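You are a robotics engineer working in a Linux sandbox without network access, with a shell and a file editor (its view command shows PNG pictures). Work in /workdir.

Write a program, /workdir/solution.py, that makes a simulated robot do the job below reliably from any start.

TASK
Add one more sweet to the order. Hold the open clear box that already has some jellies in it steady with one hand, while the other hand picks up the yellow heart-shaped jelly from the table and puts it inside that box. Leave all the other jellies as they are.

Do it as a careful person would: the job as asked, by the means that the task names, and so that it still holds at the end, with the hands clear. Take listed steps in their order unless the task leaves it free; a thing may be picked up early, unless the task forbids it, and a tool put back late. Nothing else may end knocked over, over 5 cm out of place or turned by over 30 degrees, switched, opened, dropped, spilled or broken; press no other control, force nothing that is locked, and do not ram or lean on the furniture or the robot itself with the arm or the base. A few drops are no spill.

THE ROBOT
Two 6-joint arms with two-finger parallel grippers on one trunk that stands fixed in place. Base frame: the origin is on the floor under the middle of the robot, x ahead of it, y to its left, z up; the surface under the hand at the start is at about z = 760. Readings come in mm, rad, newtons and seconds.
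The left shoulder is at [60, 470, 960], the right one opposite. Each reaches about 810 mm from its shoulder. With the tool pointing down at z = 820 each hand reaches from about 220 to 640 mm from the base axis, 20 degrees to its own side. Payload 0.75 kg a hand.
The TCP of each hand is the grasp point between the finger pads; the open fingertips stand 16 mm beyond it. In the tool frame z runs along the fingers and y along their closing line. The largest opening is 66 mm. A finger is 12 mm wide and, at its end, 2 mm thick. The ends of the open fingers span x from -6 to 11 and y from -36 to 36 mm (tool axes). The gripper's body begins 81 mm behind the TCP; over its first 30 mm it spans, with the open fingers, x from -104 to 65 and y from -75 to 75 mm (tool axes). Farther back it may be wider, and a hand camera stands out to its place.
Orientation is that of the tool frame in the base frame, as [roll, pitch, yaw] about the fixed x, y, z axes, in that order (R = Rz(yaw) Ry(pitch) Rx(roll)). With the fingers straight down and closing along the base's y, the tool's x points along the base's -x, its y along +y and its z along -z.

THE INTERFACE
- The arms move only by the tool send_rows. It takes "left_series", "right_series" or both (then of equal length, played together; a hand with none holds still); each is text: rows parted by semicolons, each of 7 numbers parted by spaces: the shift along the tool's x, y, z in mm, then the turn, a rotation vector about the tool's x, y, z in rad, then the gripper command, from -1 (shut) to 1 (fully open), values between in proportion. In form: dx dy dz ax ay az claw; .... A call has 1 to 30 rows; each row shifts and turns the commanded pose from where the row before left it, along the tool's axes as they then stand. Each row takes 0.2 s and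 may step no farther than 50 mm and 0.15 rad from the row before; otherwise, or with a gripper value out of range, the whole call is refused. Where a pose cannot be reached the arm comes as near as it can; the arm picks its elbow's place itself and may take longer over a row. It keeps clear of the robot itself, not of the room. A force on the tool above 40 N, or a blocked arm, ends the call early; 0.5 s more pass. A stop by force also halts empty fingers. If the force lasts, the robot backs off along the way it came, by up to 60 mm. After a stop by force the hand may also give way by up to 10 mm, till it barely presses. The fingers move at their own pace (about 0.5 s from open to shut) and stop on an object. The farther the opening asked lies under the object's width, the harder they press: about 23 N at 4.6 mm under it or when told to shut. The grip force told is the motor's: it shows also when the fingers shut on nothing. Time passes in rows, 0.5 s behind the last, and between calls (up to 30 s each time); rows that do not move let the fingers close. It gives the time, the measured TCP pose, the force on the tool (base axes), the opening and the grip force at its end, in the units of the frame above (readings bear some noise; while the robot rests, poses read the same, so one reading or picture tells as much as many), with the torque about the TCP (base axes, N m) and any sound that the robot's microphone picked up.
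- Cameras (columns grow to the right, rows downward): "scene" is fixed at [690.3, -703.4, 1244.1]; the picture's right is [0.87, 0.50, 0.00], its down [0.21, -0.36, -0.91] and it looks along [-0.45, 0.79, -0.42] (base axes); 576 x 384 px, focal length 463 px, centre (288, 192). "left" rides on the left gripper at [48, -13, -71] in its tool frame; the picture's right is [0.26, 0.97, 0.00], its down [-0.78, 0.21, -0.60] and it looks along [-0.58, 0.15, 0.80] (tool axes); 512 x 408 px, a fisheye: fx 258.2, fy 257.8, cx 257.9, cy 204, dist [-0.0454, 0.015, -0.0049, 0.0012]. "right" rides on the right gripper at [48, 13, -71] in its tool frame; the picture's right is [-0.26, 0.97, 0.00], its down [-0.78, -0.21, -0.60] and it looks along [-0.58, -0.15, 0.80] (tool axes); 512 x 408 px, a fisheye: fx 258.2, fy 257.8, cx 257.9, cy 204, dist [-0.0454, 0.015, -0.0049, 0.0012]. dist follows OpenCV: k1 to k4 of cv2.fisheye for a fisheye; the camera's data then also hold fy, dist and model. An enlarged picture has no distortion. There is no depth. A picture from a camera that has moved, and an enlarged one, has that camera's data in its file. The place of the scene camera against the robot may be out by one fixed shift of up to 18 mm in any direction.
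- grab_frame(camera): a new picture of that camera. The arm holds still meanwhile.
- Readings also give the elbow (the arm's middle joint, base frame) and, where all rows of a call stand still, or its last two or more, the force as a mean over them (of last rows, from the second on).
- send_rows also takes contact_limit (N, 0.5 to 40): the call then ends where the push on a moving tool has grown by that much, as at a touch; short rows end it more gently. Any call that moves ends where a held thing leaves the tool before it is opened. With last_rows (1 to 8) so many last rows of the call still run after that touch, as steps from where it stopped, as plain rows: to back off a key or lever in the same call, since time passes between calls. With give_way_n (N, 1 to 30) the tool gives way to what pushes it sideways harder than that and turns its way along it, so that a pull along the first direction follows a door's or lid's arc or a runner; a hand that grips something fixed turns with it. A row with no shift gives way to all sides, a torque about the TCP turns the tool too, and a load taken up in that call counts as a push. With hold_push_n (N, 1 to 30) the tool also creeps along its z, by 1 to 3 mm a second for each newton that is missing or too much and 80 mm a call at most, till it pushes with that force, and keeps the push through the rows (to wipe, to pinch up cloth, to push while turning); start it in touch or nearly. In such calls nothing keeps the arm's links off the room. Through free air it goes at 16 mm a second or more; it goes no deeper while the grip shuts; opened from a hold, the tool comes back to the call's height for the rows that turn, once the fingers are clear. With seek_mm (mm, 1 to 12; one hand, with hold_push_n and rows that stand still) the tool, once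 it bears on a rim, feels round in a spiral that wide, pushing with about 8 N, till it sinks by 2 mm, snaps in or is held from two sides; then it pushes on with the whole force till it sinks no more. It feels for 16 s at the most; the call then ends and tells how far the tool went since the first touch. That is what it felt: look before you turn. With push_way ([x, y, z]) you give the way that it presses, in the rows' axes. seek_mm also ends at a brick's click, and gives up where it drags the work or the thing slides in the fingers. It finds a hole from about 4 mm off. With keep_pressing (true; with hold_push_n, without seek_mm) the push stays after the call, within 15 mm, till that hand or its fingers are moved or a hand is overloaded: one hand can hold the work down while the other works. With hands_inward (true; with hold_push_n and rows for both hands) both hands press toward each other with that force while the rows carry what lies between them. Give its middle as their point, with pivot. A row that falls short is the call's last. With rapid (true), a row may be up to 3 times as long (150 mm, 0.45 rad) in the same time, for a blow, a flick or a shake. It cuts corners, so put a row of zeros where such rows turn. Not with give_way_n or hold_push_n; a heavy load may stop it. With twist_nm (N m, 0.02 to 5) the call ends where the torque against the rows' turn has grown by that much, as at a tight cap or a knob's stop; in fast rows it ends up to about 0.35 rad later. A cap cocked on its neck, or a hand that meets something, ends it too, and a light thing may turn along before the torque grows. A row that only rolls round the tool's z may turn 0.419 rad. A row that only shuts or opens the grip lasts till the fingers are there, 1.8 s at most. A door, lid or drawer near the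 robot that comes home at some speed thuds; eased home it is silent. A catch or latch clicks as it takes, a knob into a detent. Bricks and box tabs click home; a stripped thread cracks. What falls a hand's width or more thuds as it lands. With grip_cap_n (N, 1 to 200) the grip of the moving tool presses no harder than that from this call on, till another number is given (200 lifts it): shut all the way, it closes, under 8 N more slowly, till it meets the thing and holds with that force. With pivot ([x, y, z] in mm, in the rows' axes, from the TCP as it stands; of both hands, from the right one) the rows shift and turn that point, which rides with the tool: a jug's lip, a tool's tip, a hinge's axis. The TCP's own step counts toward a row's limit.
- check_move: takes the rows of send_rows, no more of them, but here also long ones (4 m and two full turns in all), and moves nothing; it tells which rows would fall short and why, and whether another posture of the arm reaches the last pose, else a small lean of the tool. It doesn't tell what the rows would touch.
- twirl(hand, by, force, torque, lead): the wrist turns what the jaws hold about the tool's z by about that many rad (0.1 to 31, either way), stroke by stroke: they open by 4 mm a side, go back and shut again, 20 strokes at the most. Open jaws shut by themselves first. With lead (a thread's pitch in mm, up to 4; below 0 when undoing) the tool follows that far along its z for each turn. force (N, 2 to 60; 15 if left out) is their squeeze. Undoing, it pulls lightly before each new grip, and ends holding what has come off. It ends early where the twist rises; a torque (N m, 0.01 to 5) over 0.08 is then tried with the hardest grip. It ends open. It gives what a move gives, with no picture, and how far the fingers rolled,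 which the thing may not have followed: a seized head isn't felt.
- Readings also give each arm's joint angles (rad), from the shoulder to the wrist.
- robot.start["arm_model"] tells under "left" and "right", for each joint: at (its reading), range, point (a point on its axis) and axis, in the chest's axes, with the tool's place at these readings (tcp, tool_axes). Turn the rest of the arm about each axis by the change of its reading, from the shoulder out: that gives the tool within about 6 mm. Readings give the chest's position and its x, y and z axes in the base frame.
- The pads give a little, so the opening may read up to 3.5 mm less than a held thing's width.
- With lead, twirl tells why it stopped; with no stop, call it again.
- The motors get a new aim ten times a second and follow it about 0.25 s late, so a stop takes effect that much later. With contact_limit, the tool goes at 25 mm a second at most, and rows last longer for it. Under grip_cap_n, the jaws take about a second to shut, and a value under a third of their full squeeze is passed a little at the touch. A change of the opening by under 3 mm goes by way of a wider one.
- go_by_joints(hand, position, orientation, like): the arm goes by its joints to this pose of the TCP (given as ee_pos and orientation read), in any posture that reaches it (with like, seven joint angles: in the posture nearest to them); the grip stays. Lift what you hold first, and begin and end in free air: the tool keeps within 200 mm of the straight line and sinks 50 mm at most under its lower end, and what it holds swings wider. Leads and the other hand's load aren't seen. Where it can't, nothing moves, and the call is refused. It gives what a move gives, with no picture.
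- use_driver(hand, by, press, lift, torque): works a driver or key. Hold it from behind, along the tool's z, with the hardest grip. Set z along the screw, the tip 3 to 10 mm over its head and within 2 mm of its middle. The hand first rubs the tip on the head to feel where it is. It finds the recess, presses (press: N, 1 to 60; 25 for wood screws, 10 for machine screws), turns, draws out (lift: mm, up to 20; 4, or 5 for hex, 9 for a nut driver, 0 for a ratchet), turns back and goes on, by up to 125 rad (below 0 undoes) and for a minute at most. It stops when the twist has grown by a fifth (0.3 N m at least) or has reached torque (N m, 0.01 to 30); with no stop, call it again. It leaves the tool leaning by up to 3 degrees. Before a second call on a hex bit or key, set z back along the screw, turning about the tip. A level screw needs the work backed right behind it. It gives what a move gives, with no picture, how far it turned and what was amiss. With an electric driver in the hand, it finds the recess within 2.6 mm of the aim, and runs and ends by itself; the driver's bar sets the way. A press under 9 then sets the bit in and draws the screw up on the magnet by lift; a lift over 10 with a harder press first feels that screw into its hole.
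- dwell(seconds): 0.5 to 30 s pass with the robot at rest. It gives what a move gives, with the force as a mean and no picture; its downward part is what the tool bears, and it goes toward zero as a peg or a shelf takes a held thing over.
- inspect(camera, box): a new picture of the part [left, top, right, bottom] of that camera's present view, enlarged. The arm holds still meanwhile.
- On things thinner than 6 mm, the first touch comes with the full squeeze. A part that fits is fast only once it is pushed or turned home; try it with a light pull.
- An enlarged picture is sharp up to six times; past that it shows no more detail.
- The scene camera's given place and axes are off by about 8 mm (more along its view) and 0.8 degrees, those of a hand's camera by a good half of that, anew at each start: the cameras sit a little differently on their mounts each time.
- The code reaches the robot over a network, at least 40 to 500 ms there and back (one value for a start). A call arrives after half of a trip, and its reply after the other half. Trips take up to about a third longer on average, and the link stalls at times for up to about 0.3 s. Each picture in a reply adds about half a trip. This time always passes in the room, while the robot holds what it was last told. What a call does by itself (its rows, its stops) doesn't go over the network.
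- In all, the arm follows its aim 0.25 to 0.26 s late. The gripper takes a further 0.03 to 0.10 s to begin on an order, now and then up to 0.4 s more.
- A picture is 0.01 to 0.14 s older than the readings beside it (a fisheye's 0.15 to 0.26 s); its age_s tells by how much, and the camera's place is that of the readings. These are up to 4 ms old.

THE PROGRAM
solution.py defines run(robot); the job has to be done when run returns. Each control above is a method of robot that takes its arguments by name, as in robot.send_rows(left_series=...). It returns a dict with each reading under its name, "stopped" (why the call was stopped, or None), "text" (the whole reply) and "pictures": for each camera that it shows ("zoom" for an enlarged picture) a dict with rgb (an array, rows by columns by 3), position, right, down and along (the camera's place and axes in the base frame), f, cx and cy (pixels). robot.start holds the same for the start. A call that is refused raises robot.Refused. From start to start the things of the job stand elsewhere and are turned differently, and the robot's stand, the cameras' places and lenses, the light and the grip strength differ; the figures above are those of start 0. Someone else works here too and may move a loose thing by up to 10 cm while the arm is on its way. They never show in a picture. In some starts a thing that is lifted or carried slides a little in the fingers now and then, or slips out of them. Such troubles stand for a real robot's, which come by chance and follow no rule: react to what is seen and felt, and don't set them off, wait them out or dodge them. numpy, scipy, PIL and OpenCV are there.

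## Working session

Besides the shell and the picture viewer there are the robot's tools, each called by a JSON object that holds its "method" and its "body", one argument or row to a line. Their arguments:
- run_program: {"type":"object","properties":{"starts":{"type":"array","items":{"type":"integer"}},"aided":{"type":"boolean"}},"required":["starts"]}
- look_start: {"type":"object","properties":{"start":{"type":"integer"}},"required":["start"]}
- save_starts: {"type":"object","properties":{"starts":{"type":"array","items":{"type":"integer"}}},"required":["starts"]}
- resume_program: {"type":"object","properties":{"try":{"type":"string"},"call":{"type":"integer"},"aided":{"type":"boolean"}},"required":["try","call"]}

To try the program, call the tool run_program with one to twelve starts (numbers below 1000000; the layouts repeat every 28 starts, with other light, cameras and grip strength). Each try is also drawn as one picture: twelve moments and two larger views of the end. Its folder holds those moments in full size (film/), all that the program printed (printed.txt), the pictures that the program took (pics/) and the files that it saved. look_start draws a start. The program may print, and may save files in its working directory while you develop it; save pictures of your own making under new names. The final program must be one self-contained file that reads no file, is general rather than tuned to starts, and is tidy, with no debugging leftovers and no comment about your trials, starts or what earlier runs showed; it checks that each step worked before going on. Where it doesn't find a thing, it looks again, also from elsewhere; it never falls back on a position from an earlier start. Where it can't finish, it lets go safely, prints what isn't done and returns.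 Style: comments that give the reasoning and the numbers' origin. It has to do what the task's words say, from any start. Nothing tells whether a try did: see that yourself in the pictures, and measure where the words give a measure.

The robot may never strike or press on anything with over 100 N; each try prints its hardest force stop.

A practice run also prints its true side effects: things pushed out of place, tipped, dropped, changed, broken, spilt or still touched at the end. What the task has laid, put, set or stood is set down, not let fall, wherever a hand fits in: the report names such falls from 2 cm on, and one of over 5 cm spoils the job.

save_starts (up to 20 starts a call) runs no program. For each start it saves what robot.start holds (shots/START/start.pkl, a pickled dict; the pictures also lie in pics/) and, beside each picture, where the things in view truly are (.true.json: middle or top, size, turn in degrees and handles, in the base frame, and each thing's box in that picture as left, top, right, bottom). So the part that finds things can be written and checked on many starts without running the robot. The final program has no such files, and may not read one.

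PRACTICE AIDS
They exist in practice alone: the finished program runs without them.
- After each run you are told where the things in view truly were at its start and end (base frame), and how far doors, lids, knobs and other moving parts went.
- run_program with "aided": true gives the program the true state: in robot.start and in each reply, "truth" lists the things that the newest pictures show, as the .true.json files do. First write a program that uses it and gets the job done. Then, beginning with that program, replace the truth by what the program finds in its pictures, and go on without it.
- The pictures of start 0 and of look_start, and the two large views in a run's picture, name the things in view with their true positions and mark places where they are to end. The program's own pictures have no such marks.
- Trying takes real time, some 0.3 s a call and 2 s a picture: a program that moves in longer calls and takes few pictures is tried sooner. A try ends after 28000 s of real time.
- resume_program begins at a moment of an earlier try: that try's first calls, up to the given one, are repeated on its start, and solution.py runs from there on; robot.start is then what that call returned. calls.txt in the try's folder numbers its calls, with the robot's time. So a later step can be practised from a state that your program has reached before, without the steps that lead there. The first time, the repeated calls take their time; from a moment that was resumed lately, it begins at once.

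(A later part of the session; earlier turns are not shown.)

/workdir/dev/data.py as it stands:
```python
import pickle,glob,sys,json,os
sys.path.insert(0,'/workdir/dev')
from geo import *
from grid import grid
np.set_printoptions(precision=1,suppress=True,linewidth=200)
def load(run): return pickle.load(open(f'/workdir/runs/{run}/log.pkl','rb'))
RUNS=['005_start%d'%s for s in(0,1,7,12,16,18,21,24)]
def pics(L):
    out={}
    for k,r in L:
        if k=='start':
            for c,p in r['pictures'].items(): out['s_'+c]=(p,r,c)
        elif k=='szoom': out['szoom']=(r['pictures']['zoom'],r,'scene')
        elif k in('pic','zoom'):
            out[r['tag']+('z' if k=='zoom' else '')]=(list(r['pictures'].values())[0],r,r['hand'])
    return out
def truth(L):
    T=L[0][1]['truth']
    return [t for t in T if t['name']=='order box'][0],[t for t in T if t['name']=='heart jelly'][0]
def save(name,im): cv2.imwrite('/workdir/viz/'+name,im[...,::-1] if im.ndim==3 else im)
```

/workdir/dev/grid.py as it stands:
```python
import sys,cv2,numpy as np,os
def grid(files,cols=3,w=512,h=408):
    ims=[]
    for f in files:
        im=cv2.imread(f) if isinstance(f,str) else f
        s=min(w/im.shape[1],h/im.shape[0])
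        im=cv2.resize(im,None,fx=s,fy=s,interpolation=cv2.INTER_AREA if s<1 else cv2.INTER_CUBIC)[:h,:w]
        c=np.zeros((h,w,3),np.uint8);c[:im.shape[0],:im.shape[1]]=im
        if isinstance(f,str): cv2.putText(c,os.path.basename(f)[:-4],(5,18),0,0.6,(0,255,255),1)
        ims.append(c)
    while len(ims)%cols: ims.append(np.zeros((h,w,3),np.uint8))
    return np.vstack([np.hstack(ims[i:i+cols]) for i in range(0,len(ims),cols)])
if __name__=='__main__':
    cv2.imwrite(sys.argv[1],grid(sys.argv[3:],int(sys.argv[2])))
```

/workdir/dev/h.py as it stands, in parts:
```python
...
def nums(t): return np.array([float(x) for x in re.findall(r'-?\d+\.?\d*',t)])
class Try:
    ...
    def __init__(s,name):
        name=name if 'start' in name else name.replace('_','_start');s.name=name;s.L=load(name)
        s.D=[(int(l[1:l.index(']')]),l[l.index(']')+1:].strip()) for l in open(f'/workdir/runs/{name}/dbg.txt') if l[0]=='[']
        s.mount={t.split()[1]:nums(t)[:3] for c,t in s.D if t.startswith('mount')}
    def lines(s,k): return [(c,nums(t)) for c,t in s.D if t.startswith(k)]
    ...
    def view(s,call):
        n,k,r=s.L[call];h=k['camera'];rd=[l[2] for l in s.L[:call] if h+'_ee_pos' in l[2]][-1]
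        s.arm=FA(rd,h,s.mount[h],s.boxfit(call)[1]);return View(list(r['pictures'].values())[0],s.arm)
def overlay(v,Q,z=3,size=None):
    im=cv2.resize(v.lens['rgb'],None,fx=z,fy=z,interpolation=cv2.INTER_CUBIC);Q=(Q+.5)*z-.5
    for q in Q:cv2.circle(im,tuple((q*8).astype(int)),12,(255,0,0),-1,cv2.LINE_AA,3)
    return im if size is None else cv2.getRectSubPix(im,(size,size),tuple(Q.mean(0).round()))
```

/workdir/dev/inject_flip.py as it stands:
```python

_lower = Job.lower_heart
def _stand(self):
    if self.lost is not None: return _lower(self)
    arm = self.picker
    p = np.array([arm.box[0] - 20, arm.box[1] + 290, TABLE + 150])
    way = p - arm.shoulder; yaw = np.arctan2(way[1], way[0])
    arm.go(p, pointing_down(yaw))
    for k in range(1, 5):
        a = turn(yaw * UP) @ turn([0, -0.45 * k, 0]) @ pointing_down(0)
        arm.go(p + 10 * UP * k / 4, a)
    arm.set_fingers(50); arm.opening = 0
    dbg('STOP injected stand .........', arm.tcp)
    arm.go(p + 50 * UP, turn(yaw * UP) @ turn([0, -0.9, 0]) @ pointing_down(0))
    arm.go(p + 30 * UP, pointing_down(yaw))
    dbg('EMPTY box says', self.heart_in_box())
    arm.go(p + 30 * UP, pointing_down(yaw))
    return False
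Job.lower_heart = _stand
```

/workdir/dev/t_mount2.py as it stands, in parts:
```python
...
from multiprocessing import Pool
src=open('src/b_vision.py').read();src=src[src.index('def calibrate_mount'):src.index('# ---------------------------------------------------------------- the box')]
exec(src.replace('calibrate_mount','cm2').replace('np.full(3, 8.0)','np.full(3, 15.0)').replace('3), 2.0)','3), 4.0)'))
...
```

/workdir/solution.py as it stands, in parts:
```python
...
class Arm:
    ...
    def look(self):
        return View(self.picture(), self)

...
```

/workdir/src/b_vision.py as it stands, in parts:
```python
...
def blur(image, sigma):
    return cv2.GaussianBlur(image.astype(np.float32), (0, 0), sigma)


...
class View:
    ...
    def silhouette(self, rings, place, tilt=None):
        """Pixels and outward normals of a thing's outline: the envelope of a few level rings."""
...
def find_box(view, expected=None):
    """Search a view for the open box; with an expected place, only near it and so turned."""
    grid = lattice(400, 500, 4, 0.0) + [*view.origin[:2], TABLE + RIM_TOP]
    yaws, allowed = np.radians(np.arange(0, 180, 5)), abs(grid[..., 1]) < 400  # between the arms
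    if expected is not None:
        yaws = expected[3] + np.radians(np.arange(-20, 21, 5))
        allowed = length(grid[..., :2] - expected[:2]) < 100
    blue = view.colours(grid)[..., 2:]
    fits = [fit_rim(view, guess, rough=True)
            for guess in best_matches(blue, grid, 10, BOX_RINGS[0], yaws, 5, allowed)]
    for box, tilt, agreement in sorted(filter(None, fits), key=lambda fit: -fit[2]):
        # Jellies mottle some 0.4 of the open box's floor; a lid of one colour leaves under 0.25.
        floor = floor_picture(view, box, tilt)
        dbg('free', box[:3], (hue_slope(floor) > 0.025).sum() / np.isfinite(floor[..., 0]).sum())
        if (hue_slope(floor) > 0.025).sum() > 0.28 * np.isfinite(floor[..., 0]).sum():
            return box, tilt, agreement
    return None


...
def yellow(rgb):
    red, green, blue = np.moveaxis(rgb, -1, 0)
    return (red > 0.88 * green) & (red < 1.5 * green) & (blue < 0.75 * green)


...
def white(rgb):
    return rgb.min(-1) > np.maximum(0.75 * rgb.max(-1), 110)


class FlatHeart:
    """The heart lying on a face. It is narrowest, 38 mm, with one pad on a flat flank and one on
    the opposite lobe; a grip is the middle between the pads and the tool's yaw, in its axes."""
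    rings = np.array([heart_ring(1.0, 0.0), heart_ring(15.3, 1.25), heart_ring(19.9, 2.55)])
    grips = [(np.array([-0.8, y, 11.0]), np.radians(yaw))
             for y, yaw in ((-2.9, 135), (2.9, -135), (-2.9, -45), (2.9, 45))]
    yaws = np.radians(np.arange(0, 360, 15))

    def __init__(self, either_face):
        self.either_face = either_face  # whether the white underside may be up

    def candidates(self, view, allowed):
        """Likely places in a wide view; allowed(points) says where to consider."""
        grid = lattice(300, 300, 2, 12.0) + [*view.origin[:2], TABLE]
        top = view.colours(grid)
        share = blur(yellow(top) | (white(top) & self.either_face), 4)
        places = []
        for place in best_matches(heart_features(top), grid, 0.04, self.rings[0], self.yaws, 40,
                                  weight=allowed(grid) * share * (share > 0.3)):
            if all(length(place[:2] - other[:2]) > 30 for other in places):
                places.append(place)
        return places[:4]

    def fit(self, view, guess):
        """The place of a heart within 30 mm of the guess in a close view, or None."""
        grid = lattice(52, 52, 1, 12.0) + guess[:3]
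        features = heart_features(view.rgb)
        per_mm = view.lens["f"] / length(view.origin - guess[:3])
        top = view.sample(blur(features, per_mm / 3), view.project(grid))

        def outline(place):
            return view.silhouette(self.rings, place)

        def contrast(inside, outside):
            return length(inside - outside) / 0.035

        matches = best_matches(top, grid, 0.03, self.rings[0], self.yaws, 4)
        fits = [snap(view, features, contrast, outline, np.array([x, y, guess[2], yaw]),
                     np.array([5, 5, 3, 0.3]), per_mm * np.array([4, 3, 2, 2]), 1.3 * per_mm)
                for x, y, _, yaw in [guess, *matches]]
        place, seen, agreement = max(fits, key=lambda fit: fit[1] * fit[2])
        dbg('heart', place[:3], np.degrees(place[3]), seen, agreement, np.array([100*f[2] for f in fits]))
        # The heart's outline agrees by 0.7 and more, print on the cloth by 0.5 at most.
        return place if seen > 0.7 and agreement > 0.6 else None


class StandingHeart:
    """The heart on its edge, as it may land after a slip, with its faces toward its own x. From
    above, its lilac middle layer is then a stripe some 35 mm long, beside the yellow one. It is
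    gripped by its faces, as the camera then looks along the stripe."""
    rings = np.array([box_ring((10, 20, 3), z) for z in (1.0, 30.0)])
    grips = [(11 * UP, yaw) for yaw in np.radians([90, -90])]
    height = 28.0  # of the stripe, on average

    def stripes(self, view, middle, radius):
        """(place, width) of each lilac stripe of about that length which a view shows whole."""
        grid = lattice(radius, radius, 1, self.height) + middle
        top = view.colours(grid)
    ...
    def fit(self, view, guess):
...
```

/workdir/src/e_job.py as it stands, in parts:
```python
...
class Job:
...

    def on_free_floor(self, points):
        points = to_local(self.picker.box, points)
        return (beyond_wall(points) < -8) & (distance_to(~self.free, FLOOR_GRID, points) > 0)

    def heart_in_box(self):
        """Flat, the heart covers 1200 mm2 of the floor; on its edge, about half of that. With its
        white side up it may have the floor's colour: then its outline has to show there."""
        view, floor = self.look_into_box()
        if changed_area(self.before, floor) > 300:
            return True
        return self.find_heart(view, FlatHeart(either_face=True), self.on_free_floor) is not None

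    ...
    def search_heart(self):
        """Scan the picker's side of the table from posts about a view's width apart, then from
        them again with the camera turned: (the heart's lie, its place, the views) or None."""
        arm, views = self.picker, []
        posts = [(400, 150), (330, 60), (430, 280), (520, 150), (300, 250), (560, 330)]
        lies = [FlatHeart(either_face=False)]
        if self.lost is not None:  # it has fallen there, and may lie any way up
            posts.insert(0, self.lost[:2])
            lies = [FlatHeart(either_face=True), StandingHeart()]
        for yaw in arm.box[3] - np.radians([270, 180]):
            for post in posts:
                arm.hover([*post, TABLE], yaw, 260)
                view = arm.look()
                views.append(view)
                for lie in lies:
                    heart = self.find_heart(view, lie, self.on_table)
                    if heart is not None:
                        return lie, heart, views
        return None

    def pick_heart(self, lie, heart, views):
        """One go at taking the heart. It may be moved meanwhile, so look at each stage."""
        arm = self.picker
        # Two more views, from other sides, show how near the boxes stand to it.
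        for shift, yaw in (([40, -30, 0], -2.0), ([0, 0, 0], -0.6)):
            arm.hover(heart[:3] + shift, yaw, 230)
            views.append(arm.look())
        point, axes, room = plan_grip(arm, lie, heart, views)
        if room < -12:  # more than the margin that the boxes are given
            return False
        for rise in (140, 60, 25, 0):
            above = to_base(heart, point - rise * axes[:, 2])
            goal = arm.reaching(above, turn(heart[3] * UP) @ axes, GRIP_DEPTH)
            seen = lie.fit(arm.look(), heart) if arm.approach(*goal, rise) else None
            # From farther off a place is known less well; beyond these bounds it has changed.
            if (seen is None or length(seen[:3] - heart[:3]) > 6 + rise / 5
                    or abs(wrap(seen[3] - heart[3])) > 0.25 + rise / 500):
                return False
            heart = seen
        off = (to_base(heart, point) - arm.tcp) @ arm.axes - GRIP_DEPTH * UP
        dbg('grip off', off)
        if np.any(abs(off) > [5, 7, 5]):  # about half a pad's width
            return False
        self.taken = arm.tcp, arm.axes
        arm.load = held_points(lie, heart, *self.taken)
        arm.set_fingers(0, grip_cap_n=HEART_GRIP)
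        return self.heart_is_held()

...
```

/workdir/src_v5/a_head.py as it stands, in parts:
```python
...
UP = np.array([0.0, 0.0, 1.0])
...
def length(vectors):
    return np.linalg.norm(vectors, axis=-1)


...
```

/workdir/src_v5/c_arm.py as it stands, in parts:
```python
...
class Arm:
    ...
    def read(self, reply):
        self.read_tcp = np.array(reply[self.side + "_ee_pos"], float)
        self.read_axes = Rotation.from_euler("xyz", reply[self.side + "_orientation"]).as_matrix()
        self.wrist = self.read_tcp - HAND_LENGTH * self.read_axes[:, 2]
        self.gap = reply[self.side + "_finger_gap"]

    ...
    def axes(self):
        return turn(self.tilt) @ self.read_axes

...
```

View /tmp/m.png

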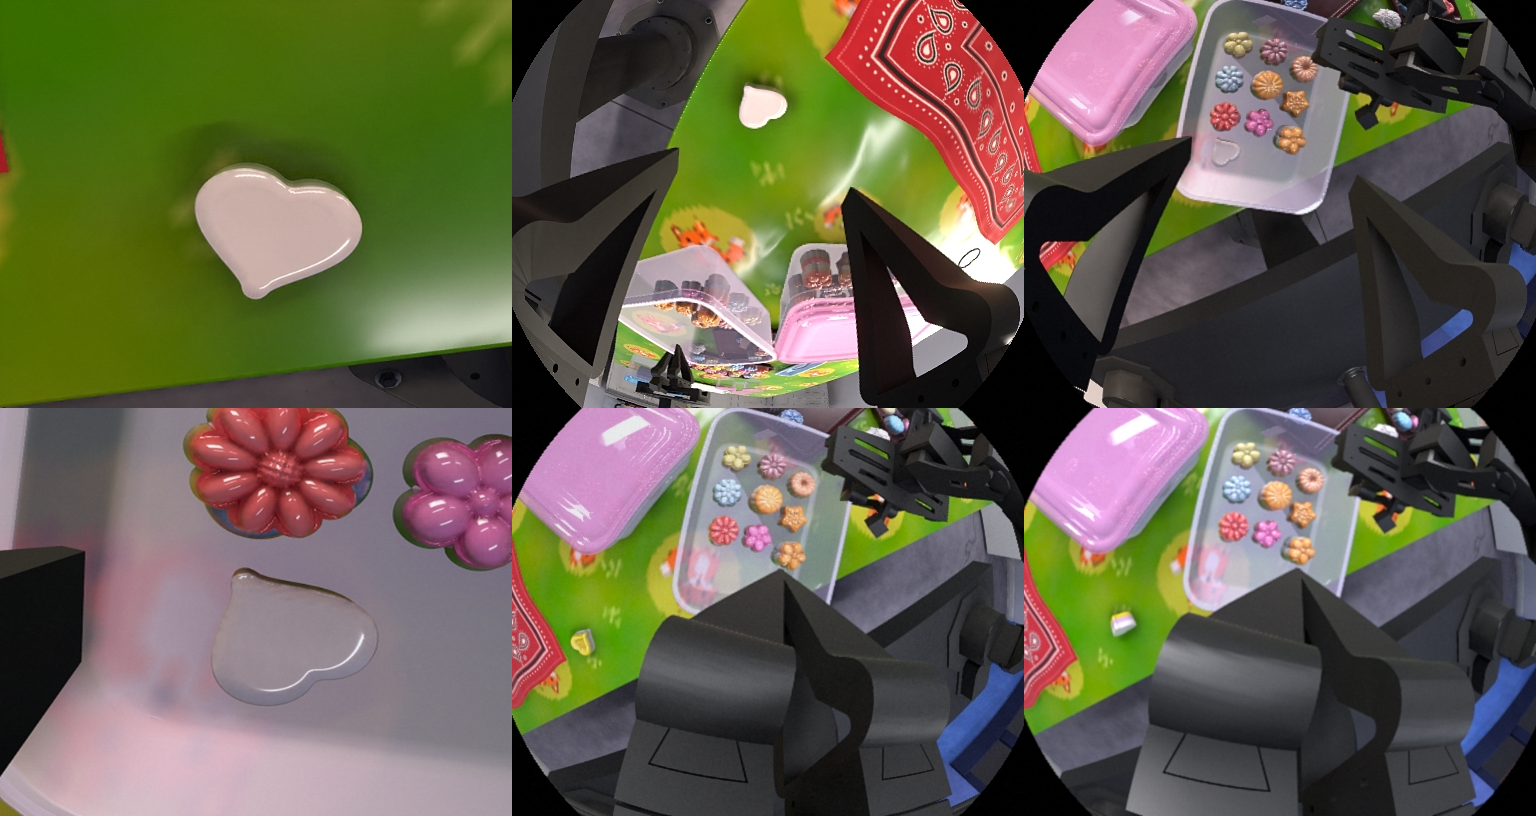

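```bash
cd /workdir && python - <<'E'
p='src/b_vision.py';s=open(p).read()
s=s.replace('''    """The heart lying on a face. It is narrowest, 38 mm, with one pad on a flat flank and one on
    the opposite lobe; a grip is the middle between the pads and the tool's yaw, in its axes."""''','''    """The heart lying yellow side up. It is narrowest, 38 mm, with one pad on a flat flank and one
    on the opposite lobe; a grip is the middle between the pads and the tool's yaw, in its axes."""''')
s=s.replace('''    yaws = np.radians(np.arange(0, 360, 15))

    def __init__(self, either_face):
        self.either_face = either_face  # whether the white underside may be up
''','''    yaws = np.radians(np.arange(0, 360, 15))
    colour = staticmethod(yellow)
    faintest = 0.035  # step in its features that still counts as an edge
''')
s=s.replace("blur(yellow(top) | (white(top) & self.either_face), 4)","blur(self.colour(top), 4)")
s=s.replace("length(inside - outside) / 0.035","length(inside - outside) / self.faintest")
s=s.replace('''class StandingHeart:''','''class UpturnedHeart(FlatHeart):
    """The heart with its wider, white face up, as it may land after a slip."""
    rings = FlatHeart.rings * [1, 1, -1] + 21 * UP
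    colour = staticmethod(white)
    faintest = 0.012  # on the box's floor, only its shading outlines it


class StandingHeart:''')
s=s.replace('''    """The heart on its edge, as it may land after a slip, with its faces toward its own x. From
    above, its lilac middle layer is then a stripe some 35 mm long, beside the yellow one. It is
    gripped by its faces, as the camera then looks along the stripe."""''','''    """The heart on its edge, as it may also land, with its faces toward its own x. From above,
    its lilac middle layer is then a stripe some 35 mm long, beside the yellow one. It is gripped
    by its faces, as the camera then looks along the stripe."""''')
open(p,'w').write(s)
p='src/e_job.py';s=open(p).read()
s=s.replace("FlatHeart(either_face=True), self.on_free","UpturnedHeart(), self.on_free")
s=s.replace("[FlatHeart(either_face=False)]","[FlatHeart()]")
s=s.replace("lies = [FlatHeart(either_face=True), StandingHeart()]","lies += [UpturnedHeart(), StandingHeart()]")
open(p,'w').write(s)
E
cat > dev/t_up.py <<'E'
exec(open('/workdir/dev/h.py').read())
OUT=[]
def dbg(*a): OUT.append(a)
def test(T,c,pl):
    v=T.view(c);o=[]
    for h,f in [(21,.035),(21,.012),(21,.005),(23,.012),(19,.012)]:
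        U=UpturnedHeart();U.rings=FlatHeart.rings*[1,1,-1]+h*UP;U.faintest=f
        U.fit(v,pl);o.append(round(float(OUT[-1][4]),2))
        if (h,f)==(21,.012):p=OUT[-1][1].round(1)
    return p,o
for n,rng in [('043_6002',(59,88)),('043_6008',(59,64)),('043_6012',(58,125)),('043_6012',(191,200))]:
    T=Try(n)
    for c,x in T.lines('heart'):
        if rng[0]<=c<rng[1]: print(n,c,x[:3],x[5],*test(T,c,np.r_[x[:3],np.radians(x[3])]))
E
python dev/t_up.py
```

```text
043_6002 60 [ 409.1 -124.2  760.3] 0.37 [ 410.5 -123.5  760.1] [0.34, 0.31, 0.32, 0.33, 0.38]
043_6002 61 [437.5 -82.7 761.2] 0.5 [437.3 -82.1 760.8] [0.42, 0.44, 0.44, 0.48, 0.44]
043_6002 62 [444.7 -84.8 759. ] 0.38 [440.  -90.6 755.8] [0.37, 0.38, 0.41, 0.38, 0.37]
043_6002 63 [ 370.5 -148.5  760.4] 0.56 [ 371.4 -146.3  761.1] [0.49, 0.48, 0.48, 0.48, 0.46]
043_6002 70 [353.1 185.9 762.4] 0.83 [355.  184.8 759.6] [0.92, 0.92, 0.92, 0.92, 0.91]
043_6002 76 [354.  177.2 762.5] 0.51 [354.  179.2 759.8] [0.6, 0.6, 0.6, 0.66, 0.64]
043_6002 81 [352.9 186.1 762.4] 0.8 [354.9 184.9 759.7] [0.93, 0.93, 0.93, 0.93, 0.94]
043_6002 87 [353.7 177.3 762.7] 0.53 [353.8 179.2 759.9] [0.61, 0.61, 0.61, 0.69, 0.68]
043_6008 60 [ 411.9 -121.9  759.2] 0.39 [ 413.3 -120.2  759.5] [0.36, 0.36, 0.42, 0.33, 0.34]
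043_6008 61 [446.6 -82.5 757.8] 0.41 [444.4 -82.4 756.7] [0.39, 0.33, 0.39, 0.37, 0.39]
043_6008 62 [441.1 -80.9 759.2] 0.39 [440.1 -80.  757.6] [0.36, 0.37, 0.39, 0.38, 0.37]
043_6008 63 [ 494.7 -105.4  759.2] 0.33 [ 528.4 -137.   757.8] [0.37, 0.39, 0.44, 0.37, 0.4]
043_6012 59 [405.6 -22.5 761.3] 0.31 [407.  -20.3 761.7] [0.34, 0.37, 0.4, 0.36, 0.3]
043_6012 60 [436.3  25.7 759.6] 0.34 [435.9  24.1 757.5] [0.39, 0.34, 0.39, 0.38, 0.39]
043_6012 61 [367.8 -47.4 760.6] 0.37 [367.8 -51.3 759.6] [0.46, 0.44, 0.44, 0.41, 0.41]
043_6012 62 [372.3 -51.  760.4] 0.57 [373.6 -50.1 759. ] [0.46, 0.46, 0.53, 0.43, 0.44]
043_6012 69 [435.1 287.6 768.3] 0.73 [436.2 285.8 767.2] [0.94, 0.94, 0.94, 0.94, 0.96]
043_6012 75 [437.1 286.9 772. ] 0.73 [436.4 285.5 768.1] [0.97, 0.97, 0.97, 0.96, 0.96]
043_6012 77 [436.2 284.5 769.8] 0.73 [435.5 283.7 764.7] [0.94, 0.94, 0.94, 0.94, 0.97]
043_6012 79 [436.2 284.2 766.9] 0.76 [435.2 283.3 763.2] [0.98, 0.98, 0.98, 0.97, 0.98]
043_6012 81 [436.2 284.  764.8] 0.77 [434.9 283.2 762. ] [0.93, 0.93, 0.93, 0.93, 0.94]
043_6012 101 [408.  -25.4 761.1] 0.31 [408.3 -24.2 759.5] [0.33, 0.38, 0.48, 0.37, 0.36]
043_6012 102 [390.7  43.8 759.5] 0.48 [389.3  41.3 761.2] [0.46, 0.78, 0.78, 0.7, 0.72]
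043_6012 103 [390.7  43.5 759.5] 0.49 [389.1  41.1 760.7] [0.46, 0.73, 0.73, 0.72, 0.77]
043_6012 104 [368.9 -47.2 761.2] 0.34 [375.  -49.3 760.5] [0.39, 0.4, 0.48, 0.39, 0.39]
043_6012 107 [274.7  42.2 760.7] 0.46 [281.7  54.4 762.6] [0.53, 0.65, 0.65, 0.54, 0.53]
043_6012 108 [312.   98.6 759.9] 0.36 [313.6  98.3 758.8] [0.55, 0.5, 0.52, 0.56, 0.49]
043_6012 109 [ 319.8 -144.7  759.5] 0.34 [ 321.5 -143.5  758.9] [0.33, 0.38, 0.44, 0.38, 0.36]
043_6012 110 [252.1   9.2 761.1] 0.39 [253.8   8.3 761.3] [0.36, 0.49, 0.56, 0.47, 0.52]
043_6012 113 [426.7  98.2 760.8] 0.29 [425.6 102.1 763.1] [0.3, 0.4, 0.41, 0.39, 0.34]
043_6012 114 [321.1  77.8 760.8] 0.37 [285.   61.1 761.5] [0.36, 0.75, 0.47, 0.71, 0.69]
043_6012 115 [428.3  95.  757.2] 0.26 [427.9  95.7 756.4] [0.28, 0.36, 0.41, 0.36, 0.3]
043_6012 116 [518.5 223.2 757.9] 0.3 [518.9 221.8 763.5] [0.37, 0.37, 0.39, 0.42, 0.43]
043_6012 119 [309.9 120.2 760.6] 0.28 [311.7 113.  760.1] [0.58, 0.42, 0.49, 0.69, 0.49]
043_6012 120 [278.5 -52.8 760.4] 0.27 [283.4 -63.7 759.1] [0.28, 0.36, 0.4, 0.36, 0.39]
043_6012 121 [ 361.6 -159.7  760.6] 0.28 [ 361.8 -156.9  760.7] [0.28, 0.34, 0.44, 0.39, 0.32]
043_6012 122 [500.3 207.1 763.5] 0.36 [499.6 206.5 763.3] [0.48, 0.56, 0.56, 0.31, 0.58]
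043_6012 193 [409.1 -19.6 760.4] 0.33 [409.2 -19.9 761. ] [0.33, 0.34, 0.4, 0.36, 0.33]
043_6012 194 [391.7  44.2 759.8] 0.47 [390.6  41.4 761.1] [0.51, 0.74, 0.74, 0.69, 0.76]
043_6012 195 [391.7  44.2 759.8] 0.49 [390.6  41.5 760.8] [0.5, 0.76, 0.76, 0.69, 0.79]
043_6012 196 [370.2 -46.7 758.4] 0.46 [369.6 -51.2 758.1] [0.47, 0.43, 0.49, 0.5, 0.41]
```

```bash
cd /workdir && cat > dev/t_rank.py <<'E'
exec(open('/workdir/dev/h.py').read())
N=0
for d in sorted(glob.glob('/workdir/runs/02[0-9]_start*')+glob.glob('/workdir/runs/0[34][03]_start*')):
    try:D=[(int(l[1:l.index(']')]),nums(l[l.index(']')+1:])) for l in open(d+'/dbg.txt') if '] box [' in l]
    except Exception: continue
    for c in sorted({c for c,_ in D}):
        F=[n for k,n in D if k==c]
        if len(F)<2: continue
        F=[n for n in F if n[7]>=.55 and n[6]>=.5]
        if not F: continue
        N+=1
        a=max(F,key=lambda n:n[7]);b=max(F,key=lambda n:n[7]*n[6])
        if np.linalg.norm(a[:2]-b[:2])>8: print(d[14:],c,a[[0,1,3,6,7]],b[[0,1,3,6,7]])
print(N)
E
python dev/t_rank.py
```

```text
043_start6005 60 [389.  -63.9  55.1   0.6   0.8] [434.2 -92.7  54.8   0.7   0.8]
043_start6005 97 [432.3 -93.1  55.1   0.5   0.8] [377.7 -57.9  55.3   0.6   0.8]
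043_start6009 58 [396.4 -54.7  58.2   0.6   0.8] [444.4 -82.   58.1   0.7   0.8]
398
```

```bash
cd /workdir && cat > dev/t_up2.py <<'E'
exec(open('/workdir/dev/h.py').read())
OUT=[]
def dbg(*a): OUT.append(a)
ims=[]
for n,c,f in [('043_6002',70,.035),('043_6002',76,.035),('043_6012',75,.035),('043_6012',81,.035),('043_6012',107,.012),('043_6012',114,.012),('043_6012',119,.035),('043_6012',108,.035)]:
    T=Try(n);x=dict(T.lines('heart'))[c];v=T.view(c);U=UpturnedHeart();U.faintest=f
    U.fit(v,np.r_[x[:3],np.radians(x[3])]);o=OUT[-1];pl=np.r_[o[1],np.radians(o[2])]
    Q=v.silhouette(U.rings,pl)[0];z=220/np.ptp(Q,axis=0).max()
    ims.append(overlay(v,Q,z,330)[...,::-1]);print(o[4])
cv2.imwrite('/tmp/m.png', np.vstack([np.hstack(ims[:4]),np.hstack(ims[4:])]))
E
python dev/t_up2.py
```

```text
0.9222222222222223
0.6
0.9666666666666667
0.9333333333333333
0.647887323943662
0.7450980392156863
0.5769230769230769
0.5507246376811594
```

View /tmp/m.png

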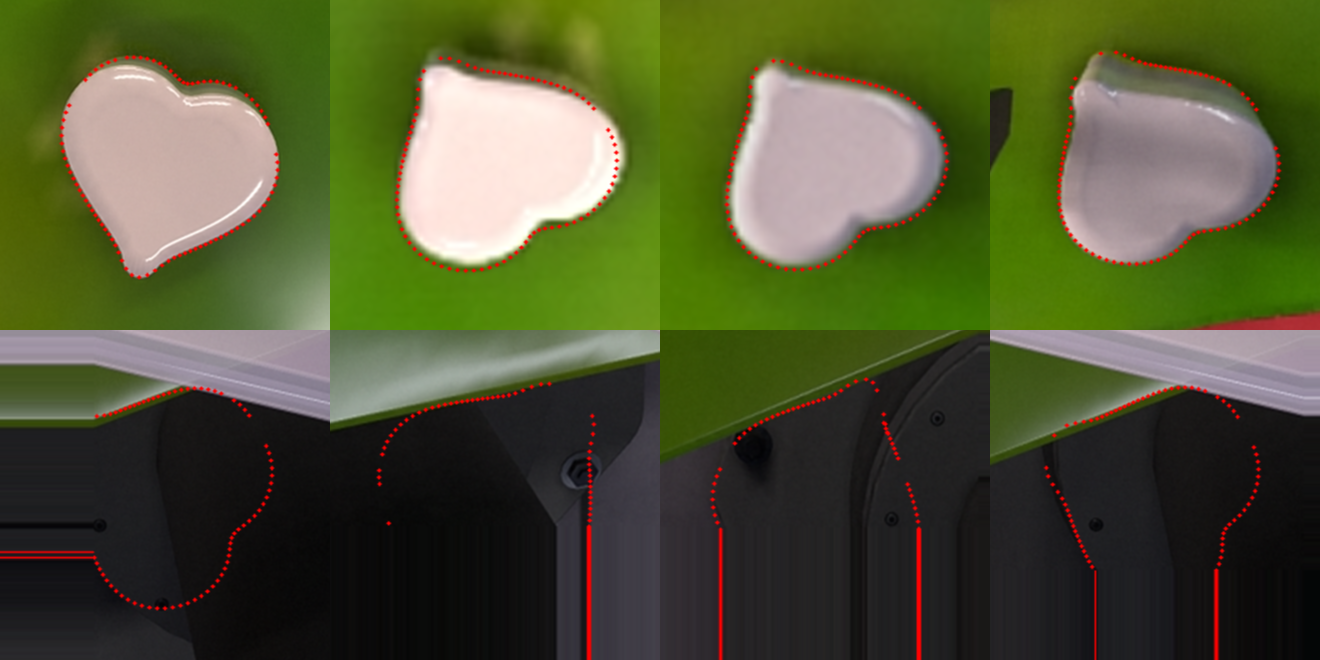

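```bash
cd /workdir && python - <<'E'
p='src/b_vision.py';s=open(p).read()
def rep(a,b):
    global s
    assert s.count(a)==1,a
    s=s.replace(a,b)
rep('''    faintest = 0.035  # step in its features that still counts as an edge
''','''
    def __init__(self, faintest=0.035):
        self.faintest = faintest  # the least step in its features that counts as an edge
''')
rep('''    faintest = 0.012  # on the box's floor, only its shading outlines it
''','')
rep('''    def fit(self, view, guess):
        """The place of a heart within 30 mm of the guess in a close view, or None."""
''','''    def fit(self, view, guess, enough=0.6):
        """The place of a heart within 30 mm of the guess in a close view, or None. Its outline
        mostly agrees by 0.7 and more, that of print on the cloth by 0.5 at most."""
''')
rep('''        # The heart's outline agrees by 0.7 and more, print on the cloth by 0.5 at most.
        return place if seen > 0.7 and agreement > 0.6 else None
''','''        return place if seen * agreement > enough else None

    def follow(self, view, place):
        """As fit, for a heart known to be there: glare or shade may then hide more of it."""
        return self.fit(view, place, enough=0.45)
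''')
rep('''                return place
        return None
''','''                return place
        return None

    follow = fit
''')
rep('''    for box, tilt, agreement in sorted(filter(None, fits), key=lambda fit: -fit[2]):
''','''
    def doubt(fit):  # with one end hidden, the long walls fit about as well some 60 mm along
        return (0 if expected is None else length(fit[0][:2] - expected[:2]) / 600) - fit[2]

    for box, tilt, agreement in sorted(filter(None, fits), key=doubt):
''')
open(p,'w').write(s)
p='src/e_job.py';s=open(p).read()
rep("lie.fit(arm.look(), heart)","lie.follow(arm.look(), heart)")
rep("UpturnedHeart(), self.on_free","UpturnedHeart(faintest=0.012), self.on_free")
rep("then its outline has to show there","then its faint outline has to show")
rep("FLOOR_GRID, points) > 0)","FLOOR_GRID, points) > 8)")
rep('''    def on_free_floor(self, points):
''','''    def on_free_floor(self, points):
        """Places in the order box that lay well clear of its jellies at first."""
''')
open(p,'w').write(s)
E
python - <<'E'
exec(open('/workdir/dev/h.py').read())
P=[];Q=[]
for d in sorted(glob.glob('/workdir/runs/02[5-9]_start*')):
    H=[nums(l[l.index(']')+1:]) for l in open(d+'/dbg.txt') if '] heart [' in l]
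    P+=[H[0][4]*H[0][5]];Q+=[h[4]*h[5] for h in H[1:]]
print(np.sort(P)[:8],np.sort(Q)[:8])
E
sed -i "s/    dbg('EMPTY box says', self.heart_in_box())/    arm.set_fingers(OPEN); dbg('EMPTY box says', self.heart_in_box())/; s/-0.45 \* k/-0.44 * k/" dev/inject_flip.py
cat src/[a-e]_*.py dev/inject_flip.py dev/wrap.py > solution.py; python -c "import solution"
```

```text
[0.8 0.9 0.9 1.  1.  1.  1.  1. ] [0.5 0.8 0.8 0.8 0.8 0.8 0.8 0.8]
```

{"method": "run_program", "body": {
  "starts": [6002,6012,6001,6003,6007,6010,3000,3003],
  "aided": true
}}

```text
start 6002: the program ran to its end; ended at 289 s after 107 calls; force stops 0; side effects: none; picture: runs/044_start6002/film.png
truly, at the start (base frame, mm): order box middle [430.0, -147.0, 808.0], turned 55.0 degrees; heart jelly middle [397.0, 137.0, 769.0]; flower jelly middle [527.0, 29.0, 794.0]; flower jelly middle [367.0, -166.0, 793.0]; ring jelly middle [527.0, 28.0, 774.0]; order box lid middle [619.0, 24.0, 870.0], turned 118.0 degrees; daisy jelly middle [435.0, -96.0, 792.0]; dahlia jelly middle [576.0, 49.0, 795.0]; box lid middle [621.0, 19.0, 858.0], turned 116.0 degrees; shell jelly middle [545.0, -25.0, 794.0]; swirl jelly middle [367.0, -166.0, 774.0]; heart jelly middle [435.0, -96.0, 772.0]; star jelly middle [577.0, 53.0, 773.0]; flower jelly middle [406.0, -136.0, 772.0]; ring jelly middle [545.0, -25.0, 774.0]; shell jelly middle [451.0, -166.0, 794.0]
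truly, at the end (base frame, mm): order box middle [430.0, -147.0, 808.0], turned 54.0 degrees; heart jelly middle [383.0, -107.0, 772.0]; flower jelly middle [367.0, -166.0, 793.0]; swirl jelly middle [367.0, -166.0, 774.0]; star jelly middle [413.0, -196.0, 773.0]; shell jelly middle [452.0, -166.0, 794.0]; ring jelly middle [457.0, -230.0, 774.0]; flower jelly middle [407.0, -136.0, 772.0]; rose jelly middle [453.0, -167.0, 773.0]; daisy jelly middle [435.0, -96.0, 792.0]; dessert fork middle [425.0, -355.0, 764.0], turned 76.0 degrees; barcode sticker middle [540.0, -195.0, 806.0], turned 61.0 degrees; daisy jelly middle [498.0, -198.0, 772.0]; heart jelly middle [435.0, -96.0, 772.0]; dahlia jelly middle [484.0, -124.0, 773.0]; flower jelly middle [528.0, -155.0, 772.0]

start 6012: the program ran to its end; ended at 326 s after 115 calls; force stops 0; side effects: none; picture: runs/044_start6012/film.png
truly, at the start (base frame, mm): order box middle [430.0, -47.0, 808.0], turned 55.0 degrees; heart jelly middle [353.0, 167.0, 769.0]; flower jelly middle [367.0, -66.0, 793.0]; swirl jelly middle [367.0, -66.0, 774.0]; star jelly middle [413.0, -96.0, 773.0]; shell jelly middle [451.0, -66.0, 794.0]; daisy jelly middle [435.0, 4.0, 792.0]; ring jelly middle [457.0, -130.0, 774.0]; flower jelly middle [406.0, -36.0, 772.0]; dessert fork middle [425.0, -255.0, 764.0], turned 76.0 degrees; rose jelly middle [453.0, -67.0, 773.0]; flower jelly middle [527.0, 129.0, 794.0]; heart jelly middle [435.0, 4.0, 772.0]; daisy jelly middle [497.0, -98.0, 772.0]; barcode sticker middle [540.0, -95.0, 806.0], turned 62.0 degrees; shell jelly middle [545.0, 75.0, 794.0]
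truly, at the end (base frame, mm): order box middle [431.0, -46.0, 808.0], turned 55.0 degrees; heart jelly middle [381.0, 14.0, 778.0]; dessert fork middle [425.0, -255.0, 764.0], turned 76.0 degrees; flower jelly middle [368.0, -65.0, 793.0]; ring jelly middle [459.0, -129.0, 774.0]; star jelly middle [415.0, -95.0, 773.0]; shell jelly middle [452.0, -64.0, 794.0]; swirl jelly middle [368.0, -65.0, 774.0]; crumpled tissue middle [508.0, -322.0, 772.0]; flower jelly middle [527.0, 129.0, 794.0]; rose jelly middle [454.0, -65.0, 773.0]; barcode sticker middle [542.0, -93.0, 806.0], turned 62.0 degrees; daisy jelly middle [499.0, -96.0, 772.0]; flower jelly middle [407.0, -35.0, 772.0]; ring jelly middle [527.0, 128.0, 774.0]; order box lid middle [619.0, 124.0, 870.0], turned 118.0 degrees

start 6001: the program ran to its end; ended at 332 s after 105 calls; force stops 0; side effects: none; picture: runs/044_start6001/film.png
truly, at the start (base frame, mm): order box middle [430.0, -47.0, 808.0], turned 55.0 degrees; heart jelly middle [403.0, 158.0, 769.0]; flower jelly middle [527.0, 129.0, 794.0]; order box lid middle [619.0, 124.0, 870.0], turned 118.0 degrees; flower jelly middle [367.0, -66.0, 793.0]; ring jelly middle [527.0, 128.0, 774.0]; box lid middle [621.0, 119.0, 858.0], turned 116.0 degrees; dahlia jelly middle [576.0, 149.0, 795.0]; daisy jelly middle [435.0, 4.0, 792.0]; shell jelly middle [545.0, 75.0, 794.0]; swirl jelly middle [367.0, -66.0, 774.0]; star jelly middle [577.0, 153.0, 773.0]; heart jelly middle [435.0, 4.0, 772.0]; ring jelly middle [545.0, 75.0, 774.0]; shell jelly middle [451.0, -66.0, 794.0]; flower jelly middle [406.0, -36.0, 772.0]
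truly, at the end (base frame, mm): order box middle [430.0, -48.0, 808.0], turned 54.0 degrees; heart jelly middle [393.0, 26.0, 772.0]; dessert fork middle [425.0, -255.0, 764.0], turned 76.0 degrees; flower jelly middle [366.0, -68.0, 793.0]; ring jelly middle [453.0, -137.0, 774.0]; star jelly middle [411.0, -101.0, 773.0]; shell jelly middle [450.0, -70.0, 794.0]; swirl jelly middle [366.0, -69.0, 774.0]; flower jelly middle [527.0, 129.0, 794.0]; crumpled tissue middle [508.0, -322.0, 772.0]; rose jelly middle [452.0, -71.0, 773.0]; daisy jelly middle [494.0, -106.0, 772.0]; flower jelly middle [405.0, -40.0, 772.0]; barcode sticker middle [540.0, -96.0, 806.0], turned 61.0 degrees; ring jelly middle [527.0, 128.0, 774.0]; daisy jelly middle [435.0, 2.0, 792.0]

start 6003: the program ran to its end; ended at 582 s after 245 calls; force stops 0; side effects: side heart was dropped, not set down; heart jelly was let fall 12 cm into its place; picture: runs/044_start6003/film.png
truly, at the start (base frame, mm): order box middle [430.0, -147.0, 808.0], turned 55.0 degrees; heart jelly middle [341.0, 157.0, 769.0]; flower jelly middle [367.0, -166.0, 793.0]; flower jelly middle [527.0, 29.0, 794.0]; ring jelly middle [527.0, 28.0, 774.0]; swirl jelly middle [367.0, -166.0, 774.0]; daisy jelly middle [435.0, -96.0, 792.0]; order box lid middle [619.0, 24.0, 870.0], turned 118.0 degrees; shell jelly middle [451.0, -166.0, 794.0]; dahlia jelly middle [576.0, 49.0, 795.0]; star jelly middle [413.0, -196.0, 773.0]; box lid middle [621.0, 19.0, 858.0], turned 116.0 degrees; shell jelly middle [545.0, -25.0, 794.0]; flower jelly middle [406.0, -136.0, 772.0]; heart jelly middle [435.0, -96.0, 772.0]; star jelly middle [577.0, 53.0, 773.0]
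truly, at the end (base frame, mm): order box middle [429.0, -148.0, 808.0], turned 55.0 degrees; heart jelly middle [367.0, 169.0, 777.0]; flower jelly middle [366.0, -168.0, 793.0]; shell jelly middle [450.0, -168.0, 794.0]; star jelly middle [412.0, -198.0, 773.0]; swirl jelly middle [366.0, -168.0, 774.0]; ring jelly middle [456.0, -232.0, 774.0]; flower jelly middle [405.0, -138.0, 772.0]; rose jelly middle [452.0, -169.0, 773.0]; daisy jelly middle [433.0, -97.0, 792.0]; dessert fork middle [425.0, -355.0, 764.0], turned 76.0 degrees; barcode sticker middle [540.0, -195.0, 806.0], turned 62.0 degrees; daisy jelly middle [496.0, -200.0, 772.0]; heart jelly middle [434.0, -97.0, 772.0]; dahlia jelly middle [482.0, -125.0, 773.0]; flower jelly middle [527.0, -156.0, 772.0]
Not done: the heart is not in the box, because it couldn't be picked up and carried over.

start 6007: the program ran to its end; ended at 295 s after 107 calls; force stops 0; side effects: none; picture: runs/044_start6007/film.png
truly, at the start (base frame, mm): order box middle [430.0, -147.0, 808.0], turned 55.0 degrees; heart jelly middle [378.0, 133.0, 769.0]; flower jelly middle [367.0, -166.0, 793.0]; swirl jelly middle [367.0, -166.0, 774.0]; shell jelly middle [451.0, -166.0, 794.0]; daisy jelly middle [435.0, -96.0, 792.0]; flower jelly middle [406.0, -136.0, 772.0]; star jelly middle [413.0, -196.0, 773.0]; heart jelly middle [435.0, -96.0, 772.0]; rose jelly middle [453.0, -167.0, 773.0]; ring jelly middle [457.0, -230.0, 774.0]; dahlia jelly middle [483.0, -124.0, 773.0]; flower jelly middle [527.0, 29.0, 794.0]; barcode sticker middle [540.0, -195.0, 806.0], turned 62.0 degrees; daisy jelly middle [497.0, -198.0, 772.0]; order box lid middle [619.0, 24.0, 870.0], turned 118.0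 degrees
truly, at the end (base frame, mm): order box middle [431.0, -144.0, 808.0], turned 54.0 degrees; heart jelly middle [384.0, -105.0, 772.0]; flower jelly middle [367.0, -162.0, 793.0]; swirl jelly middle [367.0, -163.0, 774.0]; shell jelly middle [452.0, -163.0, 794.0]; star jelly middle [413.0, -193.0, 773.0]; ring jelly middle [457.0, -228.0, 774.0]; flower jelly middle [408.0, -134.0, 772.0]; rose jelly middle [453.0, -164.0, 773.0]; daisy jelly middle [436.0, -93.0, 792.0]; barcode sticker middle [540.0, -193.0, 806.0], turned 61.0 degrees; daisy jelly middle [497.0, -196.0, 772.0]; dessert fork middle [425.0, -355.0, 764.0], turned 76.0 degrees; heart jelly middle [436.0, -93.0, 772.0]; dahlia jelly middle [484.0, -122.0, 773.0]; flower jelly middle [528.0, -153.0, 772.0]

start 6010: the program ran to its end; ended at 311 s after 107 calls; force stops 0; side effects: none; picture: runs/044_start6010/film.png
truly, at the start (base frame, mm): order box middle [430.0, -47.0, 808.0], turned 55.0 degrees; heart jelly middle [425.0, 149.0, 769.0]; daisy jelly middle [435.0, 4.0, 792.0]; flower jelly middle [367.0, -66.0, 793.0]; flower jelly middle [527.0, 129.0, 794.0]; heart jelly middle [435.0, 4.0, 772.0]; swirl jelly middle [367.0, -66.0, 774.0]; flower jelly middle [406.0, -36.0, 772.0]; ring jelly middle [527.0, 128.0, 774.0]; star jelly middle [413.0, -96.0, 773.0]; shell jelly middle [545.0, 75.0, 794.0]; order box lid middle [619.0, 124.0, 870.0], turned 118.0 degrees; shell jelly middle [451.0, -66.0, 794.0]; box lid middle [621.0, 119.0, 858.0], turned 116.0 degrees; dahlia jelly middle [576.0, 149.0, 795.0]; dahlia jelly middle [483.0, -24.0, 773.0]
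truly, at the end (base frame, mm): order box middle [430.0, -45.0, 808.0], turned 55.0 degrees; heart jelly middle [380.0, 25.0, 772.0]; dessert fork middle [425.0, -255.0, 764.0], turned 76.0 degrees; flower jelly middle [367.0, -64.0, 793.0]; star jelly middle [414.0, -94.0, 773.0]; ring jelly middle [458.0, -128.0, 774.0]; swirl jelly middle [367.0, -65.0, 774.0]; shell jelly middle [451.0, -64.0, 794.0]; flower jelly middle [527.0, 129.0, 794.0]; crumpled tissue middle [508.0, -322.0, 772.0]; rose jelly middle [453.0, -65.0, 773.0]; flower jelly middle [406.0, -34.0, 772.0]; daisy jelly middle [498.0, -96.0, 772.0]; barcode sticker middle [541.0, -92.0, 806.0], turned 62.0 degrees; ring jelly middle [527.0, 128.0, 774.0]; order box lid middle [619.0, 124.0, 870.0], turned 118.0 degrees

start 3000: the program ran to its end; ended at 300 s after 106 calls; force stops 0; side effects: none; picture: runs/044_start3000/film.png
truly, at the start (base frame, mm): order box middle [430.0, -147.0, 808.0], turned 55.0 degrees; heart jelly middle [358.0, 172.0, 769.0]; flower jelly middle [367.0, -166.0, 793.0]; shell jelly middle [451.0, -166.0, 794.0]; swirl jelly middle [367.0, -166.0, 774.0]; star jelly middle [413.0, -196.0, 773.0]; ring jelly middle [457.0, -230.0, 774.0]; flower jelly middle [406.0, -136.0, 772.0]; daisy jelly middle [435.0, -96.0, 792.0]; rose jelly middle [453.0, -167.0, 773.0]; barcode sticker middle [540.0, -195.0, 806.0], turned 62.0 degrees; daisy jelly middle [497.0, -198.0, 772.0]; heart jelly middle [435.0, -96.0, 772.0]; dessert fork middle [425.0, -355.0, 764.0], turned 76.0 degrees; dahlia jelly middle [483.0, -124.0, 773.0]; flower jelly middle [528.0, -155.0, 772.0]
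truly, at the end (base frame, mm): order box middle [430.0, -145.0, 808.0], turned 55.0 degrees; heart jelly middle [382.0, -105.0, 772.0]; flower jelly middle [367.0, -164.0, 793.0]; swirl jelly middle [367.0, -164.0, 774.0]; star jelly middle [413.0, -194.0, 773.0]; shell jelly middle [451.0, -164.0, 794.0]; flower jelly middle [407.0, -134.0, 772.0]; ring jelly middle [457.0, -228.0, 774.0]; rose jelly middle [453.0, -165.0, 773.0]; daisy jelly middle [434.0, -93.0, 792.0]; dessert fork middle [425.0, -355.0, 764.0], turned 76.0 degrees; daisy jelly middle [497.0, -196.0, 772.0]; heart jelly middle [434.0, -94.0, 772.0]; barcode sticker middle [540.0, -192.0, 806.0], turned 62.0 degrees; dahlia jelly middle [483.0, -121.0, 773.0]; flower jelly middle [528.0, -152.0, 772.0]

start 3003: the program ran to its end; ended at 290 s after 110 calls; force stops 0; side effects: none; picture: runs/044_start3003/film.png
truly, at the start (base frame, mm): order box middle [430.0, -47.0, 808.0], turned 55.0 degrees; heart jelly middle [392.0, 160.0, 769.0]; flower jelly middle [367.0, -66.0, 793.0]; swirl jelly middle [367.0, -66.0, 774.0]; shell jelly middle [451.0, -66.0, 794.0]; star jelly middle [413.0, -96.0, 773.0]; flower jelly middle [406.0, -36.0, 772.0]; daisy jelly middle [435.0, 4.0, 792.0]; ring jelly middle [457.0, -130.0, 774.0]; rose jelly middle [453.0, -67.0, 773.0]; heart jelly middle [435.0, 4.0, 772.0]; barcode sticker middle [540.0, -95.0, 806.0], turned 62.0 degrees; daisy jelly middle [497.0, -98.0, 772.0]; dahlia jelly middle [483.0, -24.0, 773.0]; dessert fork middle [425.0, -255.0, 764.0], turned 76.0 degrees; flower jelly middle [528.0, -55.0, 772.0]
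truly, at the end (base frame, mm): order box middle [431.0, -48.0, 808.0], turned 54.0 degrees; heart jelly middle [385.0, 26.0, 776.0]; dessert fork middle [425.0, -255.0, 764.0], turned 76.0 degrees; flower jelly middle [368.0, -67.0, 793.0]; ring jelly middle [457.0, -131.0, 774.0]; star jelly middle [414.0, -97.0, 773.0]; swirl jelly middle [368.0, -67.0, 774.0]; shell jelly middle [452.0, -67.0, 794.0]; crumpled tissue middle [509.0, -322.0, 772.0]; flower jelly middle [527.0, 129.0, 794.0]; rose jelly middle [454.0, -68.0, 773.0]; barcode sticker middle [541.0, -96.0, 806.0], turned 61.0 degrees; daisy jelly middle [498.0, -100.0, 772.0]; flower jelly middle [407.0, -37.0, 772.0]; ring jelly middle [527.0, 128.0, 774.0]; order box lid middle [619.0, 125.0, 870.0], turned 118.0 degrees
```

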